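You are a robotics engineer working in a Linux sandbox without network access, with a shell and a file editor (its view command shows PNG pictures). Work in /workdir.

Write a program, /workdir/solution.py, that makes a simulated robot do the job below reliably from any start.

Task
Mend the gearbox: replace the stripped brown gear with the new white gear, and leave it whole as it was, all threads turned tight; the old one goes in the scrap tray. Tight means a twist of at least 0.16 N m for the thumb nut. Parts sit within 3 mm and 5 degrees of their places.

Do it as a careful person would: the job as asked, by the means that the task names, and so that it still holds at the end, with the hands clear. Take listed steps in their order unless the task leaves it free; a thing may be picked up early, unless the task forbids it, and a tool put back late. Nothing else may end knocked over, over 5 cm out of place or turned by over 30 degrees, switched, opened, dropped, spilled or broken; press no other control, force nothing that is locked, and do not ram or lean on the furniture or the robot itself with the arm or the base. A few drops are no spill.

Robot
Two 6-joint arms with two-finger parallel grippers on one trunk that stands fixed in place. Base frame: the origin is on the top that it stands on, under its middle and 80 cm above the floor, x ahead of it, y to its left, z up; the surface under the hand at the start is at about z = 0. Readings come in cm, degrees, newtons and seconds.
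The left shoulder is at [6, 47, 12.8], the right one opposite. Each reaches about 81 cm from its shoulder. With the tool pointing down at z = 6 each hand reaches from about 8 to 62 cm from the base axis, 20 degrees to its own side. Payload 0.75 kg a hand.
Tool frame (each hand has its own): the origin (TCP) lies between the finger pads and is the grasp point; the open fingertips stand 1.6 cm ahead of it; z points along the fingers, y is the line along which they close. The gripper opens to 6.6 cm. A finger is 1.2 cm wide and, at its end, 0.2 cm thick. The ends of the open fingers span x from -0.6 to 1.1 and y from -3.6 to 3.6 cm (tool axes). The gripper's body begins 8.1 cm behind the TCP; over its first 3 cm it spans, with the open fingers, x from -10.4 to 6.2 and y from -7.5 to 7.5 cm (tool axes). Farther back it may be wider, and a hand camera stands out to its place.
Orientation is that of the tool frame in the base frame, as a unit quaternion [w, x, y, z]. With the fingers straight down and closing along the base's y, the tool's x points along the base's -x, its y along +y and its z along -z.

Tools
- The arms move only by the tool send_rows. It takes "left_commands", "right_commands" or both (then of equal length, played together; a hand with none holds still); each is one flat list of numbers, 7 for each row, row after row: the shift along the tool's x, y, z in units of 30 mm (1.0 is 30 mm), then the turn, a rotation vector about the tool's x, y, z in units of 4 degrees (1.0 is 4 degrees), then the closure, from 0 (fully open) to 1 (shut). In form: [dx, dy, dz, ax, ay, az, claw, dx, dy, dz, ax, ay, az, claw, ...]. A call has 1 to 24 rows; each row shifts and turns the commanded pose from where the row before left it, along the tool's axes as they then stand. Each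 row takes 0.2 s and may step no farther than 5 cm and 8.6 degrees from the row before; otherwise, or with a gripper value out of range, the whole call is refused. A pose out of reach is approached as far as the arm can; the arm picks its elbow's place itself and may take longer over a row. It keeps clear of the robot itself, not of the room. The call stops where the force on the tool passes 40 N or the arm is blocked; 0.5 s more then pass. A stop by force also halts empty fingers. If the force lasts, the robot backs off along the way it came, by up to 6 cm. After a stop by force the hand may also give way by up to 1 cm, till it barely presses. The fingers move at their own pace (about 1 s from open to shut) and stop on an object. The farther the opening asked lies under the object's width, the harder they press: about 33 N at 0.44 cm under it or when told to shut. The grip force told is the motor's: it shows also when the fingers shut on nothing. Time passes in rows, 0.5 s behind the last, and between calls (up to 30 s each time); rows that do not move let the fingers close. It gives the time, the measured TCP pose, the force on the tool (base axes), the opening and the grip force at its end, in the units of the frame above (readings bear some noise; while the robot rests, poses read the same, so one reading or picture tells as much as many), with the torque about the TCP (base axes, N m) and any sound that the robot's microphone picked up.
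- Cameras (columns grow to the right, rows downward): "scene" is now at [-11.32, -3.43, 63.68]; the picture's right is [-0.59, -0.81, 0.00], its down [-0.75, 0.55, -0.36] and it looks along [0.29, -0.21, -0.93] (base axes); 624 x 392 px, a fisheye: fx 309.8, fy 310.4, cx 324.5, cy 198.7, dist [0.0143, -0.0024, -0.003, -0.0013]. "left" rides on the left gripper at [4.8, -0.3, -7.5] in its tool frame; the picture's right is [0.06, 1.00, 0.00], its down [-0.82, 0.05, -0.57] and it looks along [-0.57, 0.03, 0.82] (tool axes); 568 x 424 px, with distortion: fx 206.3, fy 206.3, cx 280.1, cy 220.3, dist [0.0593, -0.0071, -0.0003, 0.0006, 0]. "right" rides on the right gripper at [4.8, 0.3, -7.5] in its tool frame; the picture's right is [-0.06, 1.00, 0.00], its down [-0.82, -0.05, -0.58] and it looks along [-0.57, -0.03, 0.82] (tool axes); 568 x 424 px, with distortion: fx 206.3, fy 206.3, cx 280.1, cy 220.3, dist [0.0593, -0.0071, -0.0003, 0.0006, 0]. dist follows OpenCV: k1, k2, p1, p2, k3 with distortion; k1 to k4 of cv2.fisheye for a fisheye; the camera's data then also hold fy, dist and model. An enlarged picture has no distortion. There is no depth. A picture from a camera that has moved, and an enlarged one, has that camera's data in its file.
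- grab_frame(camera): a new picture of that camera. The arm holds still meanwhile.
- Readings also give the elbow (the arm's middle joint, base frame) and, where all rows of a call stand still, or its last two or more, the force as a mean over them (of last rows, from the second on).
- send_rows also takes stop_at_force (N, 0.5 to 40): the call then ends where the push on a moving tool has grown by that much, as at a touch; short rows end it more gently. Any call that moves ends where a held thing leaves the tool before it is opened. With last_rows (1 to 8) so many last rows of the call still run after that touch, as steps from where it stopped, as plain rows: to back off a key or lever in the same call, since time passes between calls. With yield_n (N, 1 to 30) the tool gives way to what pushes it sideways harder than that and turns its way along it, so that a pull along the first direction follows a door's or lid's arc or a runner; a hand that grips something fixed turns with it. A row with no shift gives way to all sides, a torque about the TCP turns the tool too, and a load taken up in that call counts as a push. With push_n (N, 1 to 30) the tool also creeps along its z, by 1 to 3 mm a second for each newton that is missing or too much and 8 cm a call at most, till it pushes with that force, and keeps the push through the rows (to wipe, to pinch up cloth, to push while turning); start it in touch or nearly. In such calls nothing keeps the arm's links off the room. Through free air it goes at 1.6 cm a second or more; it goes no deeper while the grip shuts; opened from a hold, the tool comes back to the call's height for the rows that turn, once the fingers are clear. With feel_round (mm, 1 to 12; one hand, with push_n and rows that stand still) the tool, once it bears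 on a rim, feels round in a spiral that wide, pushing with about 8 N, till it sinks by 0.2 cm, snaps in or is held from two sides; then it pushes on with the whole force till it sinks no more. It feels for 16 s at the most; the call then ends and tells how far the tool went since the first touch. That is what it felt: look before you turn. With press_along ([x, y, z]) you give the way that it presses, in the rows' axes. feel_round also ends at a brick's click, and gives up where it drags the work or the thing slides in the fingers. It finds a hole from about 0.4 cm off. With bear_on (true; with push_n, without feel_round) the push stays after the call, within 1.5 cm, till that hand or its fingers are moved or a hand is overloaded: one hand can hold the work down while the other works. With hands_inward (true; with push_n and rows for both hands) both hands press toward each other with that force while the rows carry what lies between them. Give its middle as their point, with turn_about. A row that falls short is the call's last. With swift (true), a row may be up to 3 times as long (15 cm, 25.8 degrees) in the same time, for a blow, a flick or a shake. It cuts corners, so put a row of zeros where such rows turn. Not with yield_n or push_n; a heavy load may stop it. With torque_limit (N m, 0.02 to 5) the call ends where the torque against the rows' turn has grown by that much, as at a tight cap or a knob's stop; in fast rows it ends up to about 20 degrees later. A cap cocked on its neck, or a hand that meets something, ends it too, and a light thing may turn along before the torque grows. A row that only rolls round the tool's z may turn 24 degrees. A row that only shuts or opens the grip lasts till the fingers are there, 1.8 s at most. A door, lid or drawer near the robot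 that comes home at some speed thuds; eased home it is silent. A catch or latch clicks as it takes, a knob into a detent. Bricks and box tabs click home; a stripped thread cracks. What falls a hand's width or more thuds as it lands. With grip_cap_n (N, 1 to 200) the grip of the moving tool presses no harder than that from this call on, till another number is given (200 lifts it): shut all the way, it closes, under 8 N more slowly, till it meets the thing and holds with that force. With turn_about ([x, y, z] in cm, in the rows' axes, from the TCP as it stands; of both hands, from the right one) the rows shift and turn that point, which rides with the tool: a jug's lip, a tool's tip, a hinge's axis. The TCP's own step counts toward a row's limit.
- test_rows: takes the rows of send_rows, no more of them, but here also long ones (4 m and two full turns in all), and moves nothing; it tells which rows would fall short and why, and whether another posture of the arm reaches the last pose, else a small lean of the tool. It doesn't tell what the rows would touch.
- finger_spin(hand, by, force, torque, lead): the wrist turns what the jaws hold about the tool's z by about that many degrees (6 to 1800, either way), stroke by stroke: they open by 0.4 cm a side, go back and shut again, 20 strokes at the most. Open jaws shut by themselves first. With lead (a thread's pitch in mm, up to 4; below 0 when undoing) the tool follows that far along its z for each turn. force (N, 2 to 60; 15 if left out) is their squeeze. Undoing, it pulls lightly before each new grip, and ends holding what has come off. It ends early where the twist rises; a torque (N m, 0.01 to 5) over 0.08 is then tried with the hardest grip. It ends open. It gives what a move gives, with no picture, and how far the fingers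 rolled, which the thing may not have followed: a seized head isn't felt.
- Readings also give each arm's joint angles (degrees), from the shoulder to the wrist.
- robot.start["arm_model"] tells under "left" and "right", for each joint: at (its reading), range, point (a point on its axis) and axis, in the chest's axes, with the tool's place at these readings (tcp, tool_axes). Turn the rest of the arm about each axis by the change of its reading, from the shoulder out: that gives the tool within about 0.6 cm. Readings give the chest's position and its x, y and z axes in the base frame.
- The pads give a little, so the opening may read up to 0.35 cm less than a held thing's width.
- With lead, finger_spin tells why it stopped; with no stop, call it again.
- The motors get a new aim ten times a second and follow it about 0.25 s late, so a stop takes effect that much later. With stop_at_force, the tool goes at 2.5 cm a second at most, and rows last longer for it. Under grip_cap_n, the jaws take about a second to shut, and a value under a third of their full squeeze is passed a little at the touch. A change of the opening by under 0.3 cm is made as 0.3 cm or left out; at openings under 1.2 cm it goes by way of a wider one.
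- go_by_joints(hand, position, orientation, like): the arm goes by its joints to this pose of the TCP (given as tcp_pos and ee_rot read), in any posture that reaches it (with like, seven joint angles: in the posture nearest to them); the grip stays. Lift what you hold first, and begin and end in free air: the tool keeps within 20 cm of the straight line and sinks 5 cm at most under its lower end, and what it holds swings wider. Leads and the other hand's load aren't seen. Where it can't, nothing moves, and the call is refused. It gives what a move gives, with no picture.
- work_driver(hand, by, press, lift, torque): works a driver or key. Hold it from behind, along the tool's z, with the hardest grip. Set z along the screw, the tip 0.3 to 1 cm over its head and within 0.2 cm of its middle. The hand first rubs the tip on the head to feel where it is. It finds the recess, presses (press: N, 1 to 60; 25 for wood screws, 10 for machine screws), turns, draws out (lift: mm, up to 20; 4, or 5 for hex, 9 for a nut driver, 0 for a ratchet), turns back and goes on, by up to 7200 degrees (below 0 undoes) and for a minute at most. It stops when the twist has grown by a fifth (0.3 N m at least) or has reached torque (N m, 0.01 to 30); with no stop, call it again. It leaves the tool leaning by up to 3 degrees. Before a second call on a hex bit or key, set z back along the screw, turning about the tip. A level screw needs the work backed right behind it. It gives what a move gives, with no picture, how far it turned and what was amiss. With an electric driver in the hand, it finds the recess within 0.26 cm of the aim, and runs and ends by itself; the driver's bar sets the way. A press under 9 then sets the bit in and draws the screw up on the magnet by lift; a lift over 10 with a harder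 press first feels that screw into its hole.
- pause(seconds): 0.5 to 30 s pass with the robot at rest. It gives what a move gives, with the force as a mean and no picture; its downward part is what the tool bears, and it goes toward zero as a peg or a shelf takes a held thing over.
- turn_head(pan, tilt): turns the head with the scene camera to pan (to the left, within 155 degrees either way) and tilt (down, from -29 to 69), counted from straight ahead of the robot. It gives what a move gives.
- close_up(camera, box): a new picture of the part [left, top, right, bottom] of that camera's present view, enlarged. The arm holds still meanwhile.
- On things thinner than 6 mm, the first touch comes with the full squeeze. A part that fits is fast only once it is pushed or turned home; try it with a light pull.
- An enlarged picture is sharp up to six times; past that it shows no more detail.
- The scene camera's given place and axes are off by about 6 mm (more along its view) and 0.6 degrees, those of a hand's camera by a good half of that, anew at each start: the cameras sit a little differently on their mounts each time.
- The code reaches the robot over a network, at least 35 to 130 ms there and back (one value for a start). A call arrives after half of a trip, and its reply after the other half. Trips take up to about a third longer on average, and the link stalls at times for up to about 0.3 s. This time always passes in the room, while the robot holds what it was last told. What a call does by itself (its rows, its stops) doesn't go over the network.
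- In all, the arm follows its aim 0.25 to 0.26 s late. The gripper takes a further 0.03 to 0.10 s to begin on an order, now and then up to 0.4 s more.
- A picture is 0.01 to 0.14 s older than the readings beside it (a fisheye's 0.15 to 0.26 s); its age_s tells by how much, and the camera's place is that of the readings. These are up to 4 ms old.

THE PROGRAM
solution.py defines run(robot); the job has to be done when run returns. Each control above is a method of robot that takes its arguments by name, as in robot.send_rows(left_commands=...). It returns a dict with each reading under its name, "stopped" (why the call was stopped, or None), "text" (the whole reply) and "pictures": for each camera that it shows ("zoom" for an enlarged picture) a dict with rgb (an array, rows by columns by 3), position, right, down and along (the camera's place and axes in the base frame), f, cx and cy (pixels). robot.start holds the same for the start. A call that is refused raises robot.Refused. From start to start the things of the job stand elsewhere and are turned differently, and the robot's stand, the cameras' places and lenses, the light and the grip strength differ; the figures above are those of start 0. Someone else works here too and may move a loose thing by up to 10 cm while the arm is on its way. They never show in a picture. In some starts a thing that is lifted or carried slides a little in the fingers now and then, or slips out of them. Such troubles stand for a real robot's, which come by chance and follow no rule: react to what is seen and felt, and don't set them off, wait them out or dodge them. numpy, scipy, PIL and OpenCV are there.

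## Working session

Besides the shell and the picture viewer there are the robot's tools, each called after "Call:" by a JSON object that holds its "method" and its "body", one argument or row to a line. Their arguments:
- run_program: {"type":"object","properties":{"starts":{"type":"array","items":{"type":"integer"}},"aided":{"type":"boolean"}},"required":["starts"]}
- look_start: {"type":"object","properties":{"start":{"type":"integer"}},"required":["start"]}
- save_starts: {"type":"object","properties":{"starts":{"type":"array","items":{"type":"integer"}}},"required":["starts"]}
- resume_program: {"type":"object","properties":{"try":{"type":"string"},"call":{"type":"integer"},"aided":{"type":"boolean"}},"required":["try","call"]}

Start 0 reads:
t: 0.0
left_tcp_pos: [28.71, 0.9, 21.43]
left_ee_rot: [-0.005, 0.004, 1.0, 0.01]
left_force: [0.6, -0.1, -0.3]
left_wrist_torque: [0.08, -0.01, -0.01]
left_grip_width: 6.59
left_grip_force: 0.0
left_joint angles: [63.8, 37.7, 0.0, 35.8, 0.1, 107.8, 63.2]
left_elbow: [16.2, 26.31, 32.9]
right_tcp_pos: [39.5, -39.96, 25.96]
right_ee_rot: [-0.011, -0.001, 1.0, -0.003]
right_force: [0.6, -0.5, -0.1]
right_wrist_torque: [0.0, -0.02, -0.03]
right_grip_width: 6.59
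right_grip_force: 0.1
right_joint angles: [11.9, -2.2, 0.0, 86.6, 0.0, 96.8, 11.7]
right_elbow: [10.72, -45.99, 43.0]
chest position: [-0.0, 0.01, 12.8]
chest axes: [[1.0, -0.0002, 0.0], [0.0002, 1.0, 0.0], [0.0, 0.0, 1.0]]
head pan, tilt: [-36.2, 68.8]
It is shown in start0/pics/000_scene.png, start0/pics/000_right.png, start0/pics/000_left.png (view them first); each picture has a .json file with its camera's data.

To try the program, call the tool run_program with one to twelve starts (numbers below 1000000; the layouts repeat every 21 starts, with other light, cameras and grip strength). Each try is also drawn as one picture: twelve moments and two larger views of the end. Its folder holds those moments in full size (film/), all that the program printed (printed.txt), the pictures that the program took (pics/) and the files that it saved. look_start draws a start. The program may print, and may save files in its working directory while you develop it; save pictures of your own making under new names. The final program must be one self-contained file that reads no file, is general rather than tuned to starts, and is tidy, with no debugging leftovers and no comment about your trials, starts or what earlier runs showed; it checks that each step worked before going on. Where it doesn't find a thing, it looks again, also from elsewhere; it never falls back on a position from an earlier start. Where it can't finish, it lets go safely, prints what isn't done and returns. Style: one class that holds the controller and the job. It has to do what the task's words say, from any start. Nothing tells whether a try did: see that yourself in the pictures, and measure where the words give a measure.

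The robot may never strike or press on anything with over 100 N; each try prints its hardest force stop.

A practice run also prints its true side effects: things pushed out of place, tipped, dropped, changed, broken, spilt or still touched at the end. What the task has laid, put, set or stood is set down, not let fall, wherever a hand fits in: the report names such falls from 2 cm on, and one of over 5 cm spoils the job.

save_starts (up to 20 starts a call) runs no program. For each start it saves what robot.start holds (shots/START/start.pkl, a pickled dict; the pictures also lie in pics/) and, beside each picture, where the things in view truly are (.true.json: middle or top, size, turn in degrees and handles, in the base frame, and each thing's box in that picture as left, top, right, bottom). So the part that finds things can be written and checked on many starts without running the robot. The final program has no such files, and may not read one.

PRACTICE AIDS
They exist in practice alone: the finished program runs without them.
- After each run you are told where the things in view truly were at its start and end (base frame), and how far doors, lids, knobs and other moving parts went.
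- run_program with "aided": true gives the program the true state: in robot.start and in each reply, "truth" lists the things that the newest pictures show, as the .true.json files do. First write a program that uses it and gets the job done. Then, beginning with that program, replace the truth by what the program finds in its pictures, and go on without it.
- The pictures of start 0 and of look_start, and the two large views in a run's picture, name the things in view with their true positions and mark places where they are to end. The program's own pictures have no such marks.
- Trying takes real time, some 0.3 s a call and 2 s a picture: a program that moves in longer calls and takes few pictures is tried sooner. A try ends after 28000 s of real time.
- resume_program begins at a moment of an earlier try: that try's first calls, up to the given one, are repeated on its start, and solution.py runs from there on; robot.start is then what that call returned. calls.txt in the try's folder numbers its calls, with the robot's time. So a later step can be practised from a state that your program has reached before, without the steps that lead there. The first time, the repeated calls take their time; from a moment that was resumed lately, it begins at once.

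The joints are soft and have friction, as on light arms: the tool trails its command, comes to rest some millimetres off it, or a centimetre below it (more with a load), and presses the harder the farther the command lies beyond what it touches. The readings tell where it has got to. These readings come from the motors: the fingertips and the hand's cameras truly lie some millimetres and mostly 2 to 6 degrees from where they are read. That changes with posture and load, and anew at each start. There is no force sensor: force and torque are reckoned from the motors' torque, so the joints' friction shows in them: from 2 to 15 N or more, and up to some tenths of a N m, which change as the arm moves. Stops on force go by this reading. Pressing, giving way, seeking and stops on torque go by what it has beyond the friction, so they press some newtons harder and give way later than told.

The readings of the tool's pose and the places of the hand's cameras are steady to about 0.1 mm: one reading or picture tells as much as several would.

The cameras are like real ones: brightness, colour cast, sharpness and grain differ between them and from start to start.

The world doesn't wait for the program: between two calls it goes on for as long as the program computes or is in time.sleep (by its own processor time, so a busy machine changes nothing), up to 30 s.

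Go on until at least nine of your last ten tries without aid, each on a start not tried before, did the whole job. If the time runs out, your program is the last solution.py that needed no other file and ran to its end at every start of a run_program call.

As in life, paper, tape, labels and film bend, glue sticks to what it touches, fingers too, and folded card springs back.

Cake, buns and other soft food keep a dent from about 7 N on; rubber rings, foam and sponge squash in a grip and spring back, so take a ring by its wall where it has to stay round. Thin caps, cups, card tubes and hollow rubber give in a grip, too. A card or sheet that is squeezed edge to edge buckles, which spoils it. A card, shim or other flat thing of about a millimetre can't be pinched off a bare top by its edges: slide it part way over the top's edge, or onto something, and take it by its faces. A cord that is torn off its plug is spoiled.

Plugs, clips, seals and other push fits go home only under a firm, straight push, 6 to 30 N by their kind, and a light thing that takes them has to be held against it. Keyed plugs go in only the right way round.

```bash
cd /workdir; ls -laR . | head -50; cat start0/pics/*.json; nproc; free -g; python3 -c "import cv2, scipy, numpy, sys; print(cv2.__version__, scipy.__version__, numpy.__version__, sys.version)"
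```

```text
.:
total 16
drwxr-xr-x  4 agent agent 4096 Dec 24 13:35 .
drwxr-xr-x 22 root  root  4096 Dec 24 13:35 ..
drwxr-xr-x  2 agent agent 4096 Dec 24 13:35 pics
drwxr-xr-x  3 agent agent 4096 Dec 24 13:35 start0

./pics:
total 8
drwxr-xr-x 2 agent agent 4096 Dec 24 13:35 .
drwxr-xr-x 4 agent agent 4096 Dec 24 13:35 ..

./start0:
total 12
drwxr-xr-x 3 agent agent 4096 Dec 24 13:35 .
drwxr-xr-x 4 agent agent 4096 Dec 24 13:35 ..
drwxr-xr-x 2 agent agent 4096 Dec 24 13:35 pics

./start0/pics:
total 1004
drwxr-xr-x 2 agent agent   4096 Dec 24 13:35 .
drwxr-xr-x 3 agent agent   4096 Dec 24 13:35 ..
-rw-r--r-- 1 agent agent    273 Jan  1  1970 000_left.json
-rw-r--r-- 1 agent agent 311274 Jan  1  1970 000_left.png
-rw-r--r-- 1 agent agent    275 Jan  1  1970 000_right.json
-rw-r--r-- 1 agent agent 289250 Jan  1  1970 000_right.png
-rw-r--r-- 1 agent agent    272 Jan  1  1970 000_scene.json
-rw-r--r-- 1 agent agent 405451 Jan  1  1970 000_scene.png
{"position": [23.96, 0.44, 28.91], "right": [-0.0504, 0.9985, 0.0209], "down": [0.8227, 0.0296, 0.5678], "along": [0.5663, 0.0458, -0.8229], "f": 206.3, "cx": 280.1, "cy": 220.3, "fy": 206.3, "dist": [0.0593, -0.0071, -0.0003, 0.0006, 0], "model": "radial", "age_s": 0.035}{"position": [34.83, -39.7, 33.49], "right": [0.0585, 0.9983, -0.0053], "down": [0.8277, -0.0456, 0.5593], "along": [0.558, -0.0371, -0.8289], "f": 206.3, "cx": 280.1, "cy": 220.3, "fy": 206.3, "dist": [0.0593, -0.0071, -0.0003, 0.0006, 0], "model": "radial", "age_s": 0.031}{"position": [-11.32, -3.43, 63.68], "right": [-0.5912, -0.8065, 0.0], "down": [-0.7517, 0.551, -0.3624], "along": [0.2923, -0.2142, -0.932], "f": 309.8, "cx": 324.5, "cy": 198.7, "fy": 310.4, "dist": [0.0143, -0.0024, -0.003, -0.0013], "model": "fisheye", "age_s": 0.206}2
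               total        used        free      shared  buff/cache   available
Mem:               3           0           3           0           0           3
Swap:              0           0           0
4.12.0 1.16.1 2.3.5 3.13.15 (main, Aug  5 2026, 12:25:43) [GCC 15.3.0]
```

View /workdir/start0/pics/000_scene.png

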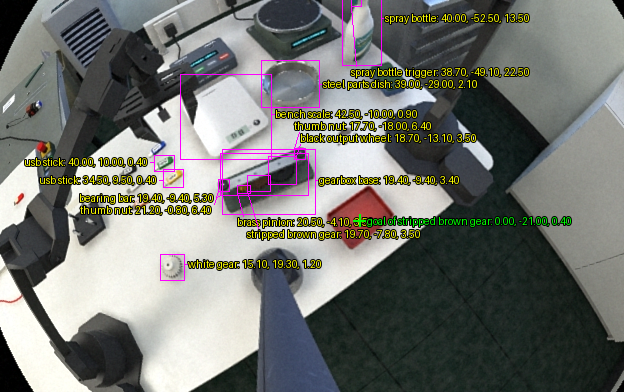

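View /workdir/start0/pics/000_right.png

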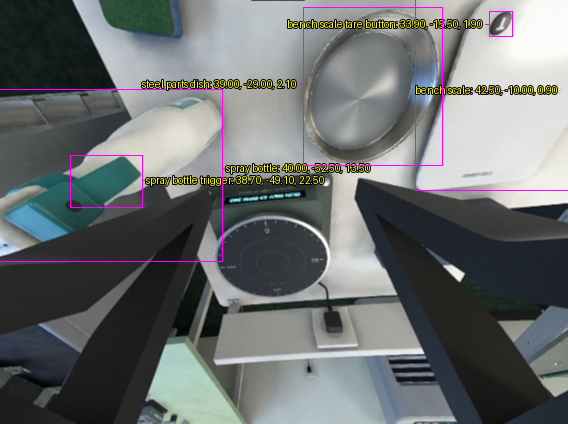

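View /workdir/start0/pics/000_left.png

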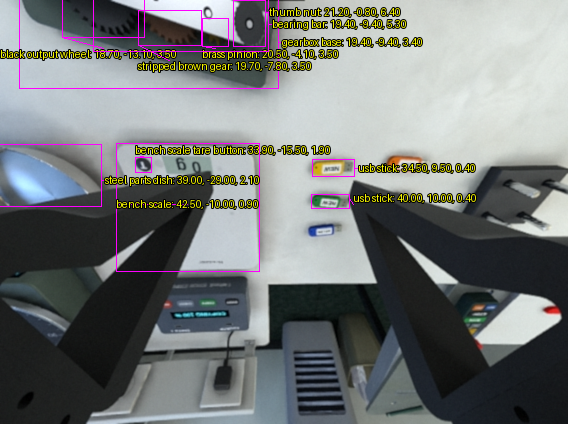

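Call:
{"method": "save_starts", "body": {
  "starts": [0,1,2,3,4,5,6,7,8,9,10,11,12,13,14,15,16,17,18,19]
}}

```text
shots/0: start.pkl, pics/000_scene.true.json, pics/000_right.true.json, pics/000_left.true.json
shots/1: start.pkl, pics/000_scene.true.json, pics/000_right.true.json, pics/000_left.true.json
shots/2: start.pkl, pics/000_scene.true.json, pics/000_right.true.json, pics/000_left.true.json
shots/3: start.pkl, pics/000_scene.true.json, pics/000_right.true.json, pics/000_left.true.json
shots/4: start.pkl, pics/000_scene.true.json, pics/000_right.true.json, pics/000_left.true.json
shots/5: start.pkl, pics/000_scene.true.json, pics/000_right.true.json, pics/000_left.true.json
shots/6: start.pkl, pics/000_scene.true.json, pics/000_right.true.json, pics/000_left.true.json
shots/7: start.pkl, pics/000_scene.true.json, pics/000_right.true.json, pics/000_left.true.json
shots/8: start.pkl, pics/000_scene.true.json, pics/000_right.true.json, pics/000_left.true.json
shots/9: start.pkl, pics/000_scene.true.json, pics/000_right.true.json, pics/000_left.true.json
shots/10: start.pkl, pics/000_scene.true.json, pics/000_right.true.json, pics/000_left.true.json
shots/11: start.pkl, pics/000_scene.true.json, pics/000_right.true.json, pics/000_left.true.json
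shots/12: start.pkl, pics/000_scene.true.json, pics/000_right.true.json, pics/000_left.true.json
shots/13: start.pkl, pics/000_scene.true.json, pics/000_right.true.json, pics/000_left.true.json
shots/14: start.pkl, pics/000_scene.true.json, pics/000_right.true.json, pics/000_left.true.json
shots/15: start.pkl, pics/000_scene.true.json, pics/000_right.true.json, pics/000_left.true.json
shots/16: start.pkl, pics/000_scene.true.json, pics/000_right.true.json, pics/000_left.true.json
shots/17: start.pkl, pics/000_scene.true.json, pics/000_right.true.json, pics/000_left.true.json
shots/18: start.pkl, pics/000_scene.true.json, pics/000_right.true.json, pics/000_left.true.json
shots/19: start.pkl, pics/000_scene.true.json, pics/000_right.true.json, pics/000_left.true.json
```

```bash
cd /workdir; ls -R shots/0; cat shots/0/pics/000_scene.true.json; echo; cat shots/0/pics/000_left.true.json; python3 -c "
import pickle
d=pickle.load(open('shots/0/start.pkl','rb'))
for k,v in d.items():
    if k=='pictures':
        for c,p in v.items(): print(c,{a:(b if a!='rgb' else b.shape) for a,b in p.items()})
    else: print(k,repr(v))
"
```

```text
shots/0:
pics
start.pkl

shots/0/pics:
000_left.json
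000_left.png
000_left.true.json
000_right.json
000_right.png
000_right.true.json
000_scene.json
000_scene.png
000_scene.true.json
{"time_s": 0.0, "things": [{"name": "gearbox base", "centre": [19.4, -9.4, 3.4], "size": [21.0, 8.0, 6.8], "yaw": -101.0, "tilt": 0, "foot_top_z": [0.0, 6.9], "box": [222, 149, 315, 214]}, {"name": "brass pinion", "centre": [20.5, -4.1, 3.5], "size": [3.2, 3.1, 2.4], "yaw": -101.0, "tilt": 0, "foot_top_z": [2.3, 4.7], "box": [237, 185, 250, 193]}, {"name": "white gear", "centre": [15.1, 19.3, 1.2], "size": [5.2, 5.2, 2.4], "yaw": 13.0, "tilt": 0, "foot_top_z": [0.0, 2.4], "box": [160, 254, 184, 280]}, {"name": "black output wheel", "centre": [18.7, -13.1, 3.5], "size": [6.4, 6.3, 2.4], "yaw": -101.0, "tilt": 0, "foot_top_z": [2.3, 4.7], "box": [268, 156, 296, 184]}, {"name": "bearing bar", "centre": [19.4, -9.4, 5.3], "size": [20.0, 2.2, 0.8], "yaw": -101.0, "tilt": 0, "foot_top_z": [4.9, 5.7], "box": [220, 153, 308, 195]}, {"name": "thumb nut", "centre": [21.2, -0.8, 6.4], "size": [2.4, 2.4, 1.4], "yaw": -101.0, "tilt": 0, "foot_top_z": [5.7, 7.1], "box": [218, 179, 229, 191]}, {"name": "thumb nut", "centre": [17.7, -18.0, 6.4], "size": [2.4, 2.4, 1.4], "yaw": -101.0, "tilt": 0, "foot_top_z": [5.7, 7.1], "box": [294, 148, 305, 159]}, {"name": "stripped brown gear", "centre": [19.7, -7.8, 3.5], "size": [5.2, 5.2, 2.4], "yaw": -94.0, "tilt": 0, "foot_top_z": [2.3, 4.7], "box": [247, 175, 270, 191]}, {"name": "scrap tray", "top": [0.0, -21.0, 0.4], "size": [11.4, 8.4], "yaw": -90.0}, {"name": "spray bottle trigger", "centre": [38.7, -49.1, 22.5], "handles": [[38.5, -48.4, 22.0]], "moves": "turns", "axis": [-0.94, -0.34, 0.0], "pivot": [38.9, -49.5, 24.8], "now": -0.0, "shut_open": [0.0, 20.0], "box": [351, -11, 361, 6]}, {"name": "spray bottle",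 "centre": [40.0, -52.5, 13.5], "size": [11.1, 5.8, 27.0], "yaw": -70.0, "tilt": 0, "foot_top_z": [0.0, 27.0], "box": [342, -29, 381, 65]}, {"name": "usb stick", "centre": [34.5, 9.5, 0.4], "size": [5.7, 2.0, 0.9], "yaw": -87.0, "tilt": 0, "foot_top_z": [0.0, 0.9], "box": [163, 169, 183, 187]}, {"name": "usb stick", "centre": [40.0, 10.0, 0.4], "size": [5.7, 2.0, 0.9], "yaw": -96.0, "tilt": 0, "foot_top_z": [0.0, 0.9], "box": [154, 155, 174, 171]}, {"name": "bench scale tare button", "centre": [33.9, -15.5, 1.9], "handles": [[33.9, -15.5, 2.1]], "moves": "slides", "axis": [0.0, 0.0, -1.0], "now": -0.0, "shut_open": [0.0, 0.2]}, {"name": "bench scale", "centre": [42.5, -10.0, 0.9], "size": [17.0, 22.0, 1.8], "yaw": -90.0, "tilt": 0, "foot_top_z": [0.0, 1.8], "box": [180, 74, 271, 159]}, {"name": "steel parts dish", "centre": [39.0, -29.0, 2.1], "size": [15.0, 14.6, 4.2], "yaw": -90.0, "tilt": 0, "foot_top_z": [0.0, 4.2], "box": [261, 60, 319, 107]}]}
{"time_s": 0.0, "things": [{"name": "gearbox base", "centre": [19.4, -9.4, 3.4], "size": [21.0, 8.0, 6.8], "yaw": -101.0, "tilt": 0, "foot_top_z": [0.0, 6.9], "box": [19, -9, 278, 88]}, {"name": "brass pinion", "centre": [20.5, -4.1, 3.5], "size": [3.2, 3.1, 2.4], "yaw": -101.0, "tilt": 0, "foot_top_z": [2.3, 4.7], "box": [202, 18, 228, 46]}, {"name": "white gear", "centre": [15.1, 19.3, 1.2], "size": [5.2, 5.2, 2.4], "yaw": 13.0, "tilt": 0, "foot_top_z": [0.0, 2.4]}, {"name": "black output wheel", "centre": [18.7, -13.1, 3.5], "size": [6.4, 6.3, 2.4], "yaw": -101.0, "tilt": 0, "foot_top_z": [2.3, 4.7], "box": [62, -7, 144, 37]}, {"name": "bearing bar", "centre": [19.4, -9.4, 5.3], "size": [20.0, 2.2, 0.8], "yaw": -101.0, "tilt": 0, "foot_top_z": [4.9, 5.7], "box": [93, -6, 268, 51]}, {"name": "thumb nut", "centre": [21.2, -0.8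, 6.4], "size": [2.4, 2.4, 1.4], "yaw": -101.0, "tilt": 0, "foot_top_z": [5.7, 7.1], "box": [233, 0, 265, 46]}, {"name": "thumb nut", "centre": [17.7, -18.0, 6.4], "size": [2.4, 2.4, 1.4], "yaw": -101.0, "tilt": 0, "foot_top_z": [5.7, 7.1]}, {"name": "stripped brown gear", "centre": [19.7, -7.8, 3.5], "size": [5.2, 5.2, 2.4], "yaw": -94.0, "tilt": 0, "foot_top_z": [2.3, 4.7], "box": [138, 10, 201, 45]}, {"name": "scrap tray", "top": [0.0, -21.0, 0.4], "size": [11.4, 8.4], "yaw": -90.0}, {"name": "spray bottle trigger", "centre": [38.7, -49.1, 22.5], "handles": [[38.5, -48.4, 22.0]], "moves": "turns", "axis": [-0.94, -0.34, 0.0], "pivot": [38.9, -49.5, 24.8], "now": -0.0, "shut_open": [0.0, 20.0]}, {"name": "spray bottle", "centre": [40.0, -52.5, 13.5], "size": [11.1, 5.8, 27.0], "yaw": -70.0, "tilt": 0, "foot_top_z": [0.0, 27.0]}, {"name": "usb stick", "centre": [34.5, 9.5, 0.4], "size": [5.7, 2.0, 0.9], "yaw": -87.0, "tilt": 0, "foot_top_z": [0.0, 0.9], "box": [312, 159, 354, 176]}, {"name": "usb stick", "centre": [40.0, 10.0, 0.4], "size": [5.7, 2.0, 0.9], "yaw": -96.0, "tilt": 0, "foot_top_z": [0.0, 0.9], "box": [311, 194, 349, 208]}, {"name": "bench scale tare button", "centre": [33.9, -15.5, 1.9], "handles": [[33.9, -15.5, 2.1]], "moves": "slides", "axis": [0.0, 0.0, -1.0], "now": -0.0, "shut_open": [0.0, 0.2], "box": [135, 157, 151, 172]}, {"name": "bench scale", "centre": [42.5, -10.0, 0.9], "size": [17.0, 22.0, 1.8], "yaw": -90.0, "tilt": 0, "foot_top_z": [0.0, 1.8], "box": [116, 143, 259, 271]}, {"name": "steel parts dish", "centre": [39.0, -29.0, 2.1], "size": [15.0, 14.6, 4.2], "yaw": -90.0, "tilt": 0, "foot_top_z": [0.0, 4.2], "box": [-26, 144, 101, 206]}]}stopped None
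text 't: 0.0\nleft_tcp_pos: [28.71, 0.9, 21.43]\nleft_ee_rot: [-0.005, 0.004, 1.0, 0.01]\nleft_force: [0.6, -0.1, -0.3]\nleft_wrist_torque: [0.08, -0.01, -0.01]\nleft_grip_width: 6.59\nleft_grip_force: 0.0\nleft_joint angles: [63.8, 37.7, 0.0, 35.8, 0.1, 107.8, 63.2]\nleft_elbow: [16.2, 26.31, 32.9]\nright_tcp_pos: [39.5, -39.96, 25.96]\nright_ee_rot: [-0.011, -0.001, 1.0, -0.003]\nright_force: [0.6, -0.5, -0.1]\nright_wrist_torque: [0.0, -0.02, -0.03]\nright_grip_width: 6.59\nright_grip_force: 0.1\nright_joint angles: [11.9, -2.2, 0.0, 86.6, 0.0, 96.8, 11.7]\nright_elbow: [10.72, -45.99, 43.0]\nchest position: [-0.0, 0.01, 12.8]\nchest axes: [[1.0, -0.0002, 0.0], [0.0002, 1.0, 0.0], [0.0, 0.0, 1.0]]\nhead pan, tilt: [-36.2, 68.8]'
t 0.0
left_tcp_pos [28.71, 0.9, 21.43]
left_ee_rot [-0.005, 0.004, 1.0, 0.01]
left_force [0.6, -0.1, -0.3]
left_wrist_torque [0.08, -0.01, -0.01]
left_grip_width 6.59
left_grip_force 0.0
left_joint angles [63.8, 37.7, 0.0, 35.8, 0.1, 107.8, 63.2]
left_elbow [16.2, 26.31, 32.9]
right_tcp_pos [39.5, -39.96, 25.96]
right_ee_rot [-0.011, -0.001, 1.0, -0.003]
right_force [0.6, -0.5, -0.1]
right_wrist_torque [0.0, -0.02, -0.03]
right_grip_width 6.59
right_grip_force 0.1
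right_joint angles [11.9, -2.2, 0.0, 86.6, 0.0, 96.8, 11.7]
right_elbow [10.72, -45.99, 43.0]
chest position [-0.0, 0.01, 12.8]
chest axes [[1.0, -0.0002, 0.0], [0.0002, 1.0, 0.0], [0.0, 0.0, 1.0]]
head pan, tilt [-36.2, 68.8]
scene {'position': array([-11.32,  -3.43,  63.68]), 'right': array([-0.5912, -0.8065,  0.    ]), 'down': array([-0.7517,  0.551 , -0.3624]), 'along': array([ 0.2923, -0.2142, -0.932 ]), 'f': 309.8, 'cx': 324.5, 'cy': 198.7, 'fy': 310.4, 'dist': array([ 0.0143, -0.0024, -0.003 , -0.0013]), 'model': 'fisheye', 'age_s': 0.206, 'rgb': (392, 624, 3)}
right {'position': array([ 34.83, -39.7 ,  33.49]), 'right': array([ 0.0585,  0.9983, -0.0053]), 'down': array([ 0.8277, -0.0456,  0.5593]), 'along': array([ 0.558 , -0.0371, -0.8289]), 'f': 206.3, 'cx': 280.1, 'cy': 220.3, 'fy': 206.3, 'dist': array([ 0.0593, -0.0071, -0.0003,  0.0006,  0.    ]), 'model': 'radial', 'age_s': 0.031, 'rgb': (424, 568, 3)}
left {'position': array([23.96,  0.44, 28.91]), 'right': array([-0.0504,  0.9985,  0.0209]), 'down': array([0.8227, 0.0296, 0.5678]), 'along': array([ 0.5663,  0.0458, -0.8229]), 'f': 206.3, 'cx': 280.1, 'cy': 220.3, 'fy': 206.3, 'dist': array([ 0.0593, -0.0071, -0.0003,  0.0006,  0.    ]), 'model': 'radial', 'age_s': 0.035, 'rgb': (424, 568, 3)}
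arm_model {'left': {'at': [63.76, 37.71, 0.0, 35.82, 0.06, 107.79, 63.21], 'range': [[-175.0, 175.0], [-104.0, 70.0], [0.0, 0.0], [2.0, 178.0], [-175.0, 175.0], [-105.0, 126.0], [-175.0, 175.0]], 'point': [[6.0, 47.0, -4.8], [6.0, 47.0, 0.0], [6.0, 47.0, 0.0], [16.2, 26.31, 20.09], [24.68, 9.11, 25.76], [28.92, 0.51, 28.6], [28.8, 0.72, 18.12]], 'axis': [[0.0, 0.0, -1.0], [0.8969, 0.4422, 0.0], [0.0, 0.0, 0.0], [0.8969, 0.4422, 0.0], [-0.424, 0.8602, -0.2834], [0.8971, 0.4419, -0.0009], [0.0111, -0.0203, 0.9997]], 'slides': [False, False, False, False, False, False, False], 'tcp': [28.71, 0.92, 8.63], 'tool_axes': [[-0.9999, 0.009, 0.0105], [0.0092, 0.9998, 0.0202], [-0.0103, 0.0203, -0.9997]]}, 'right': {'at': [11.85, -2.17, 0.0, 86.58, 0.0, 96.82, 11.73], 'range': [[-175.0, 175.0], [-104.0, 70.0], [0.0, 0.0], [2.0, 178.0], [-175.0, 175.0], [-105.0, 126.0], [-175.0, 175.0]], 'point': [[6.0, -47.0, -4.8], [6.0, -47.0, 0.0], [6.0, -47.0, 0.0], [10.71, -46.01, 30.21], [30.19, -41.92, 32.16], [39.93, -39.88, 33.13], [39.71, -39.92, 22.66]], 'axis': [[0.0, 0.0, 1.0], [-0.2054, 0.9787, 0.0], [0.0, 0.0, 0.0], [-0.2054, 0.9787, 0.0], [0.974, 0.2045, 0.0974], [-0.2054, 0.9787, -0.0001], [-0.021, -0.0045, -0.9998]], 'slides': [False, False, False, False, False, False, False], 'tcp': [39.52, -39.97, 13.16], 'tool_axes': [[-0.9998, -0.0013, 0.0202], [-0.0014, 1.0, -0.0044], [-0.0202, -0.0045, -0.9998]]}}
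```

Call:
{"method": "save_starts", "body": {
  "starts": [20]
}}

```text
shots/20: start.pkl, pics/000_scene.true.json, pics/000_right.true.json, pics/000_left.true.json
```

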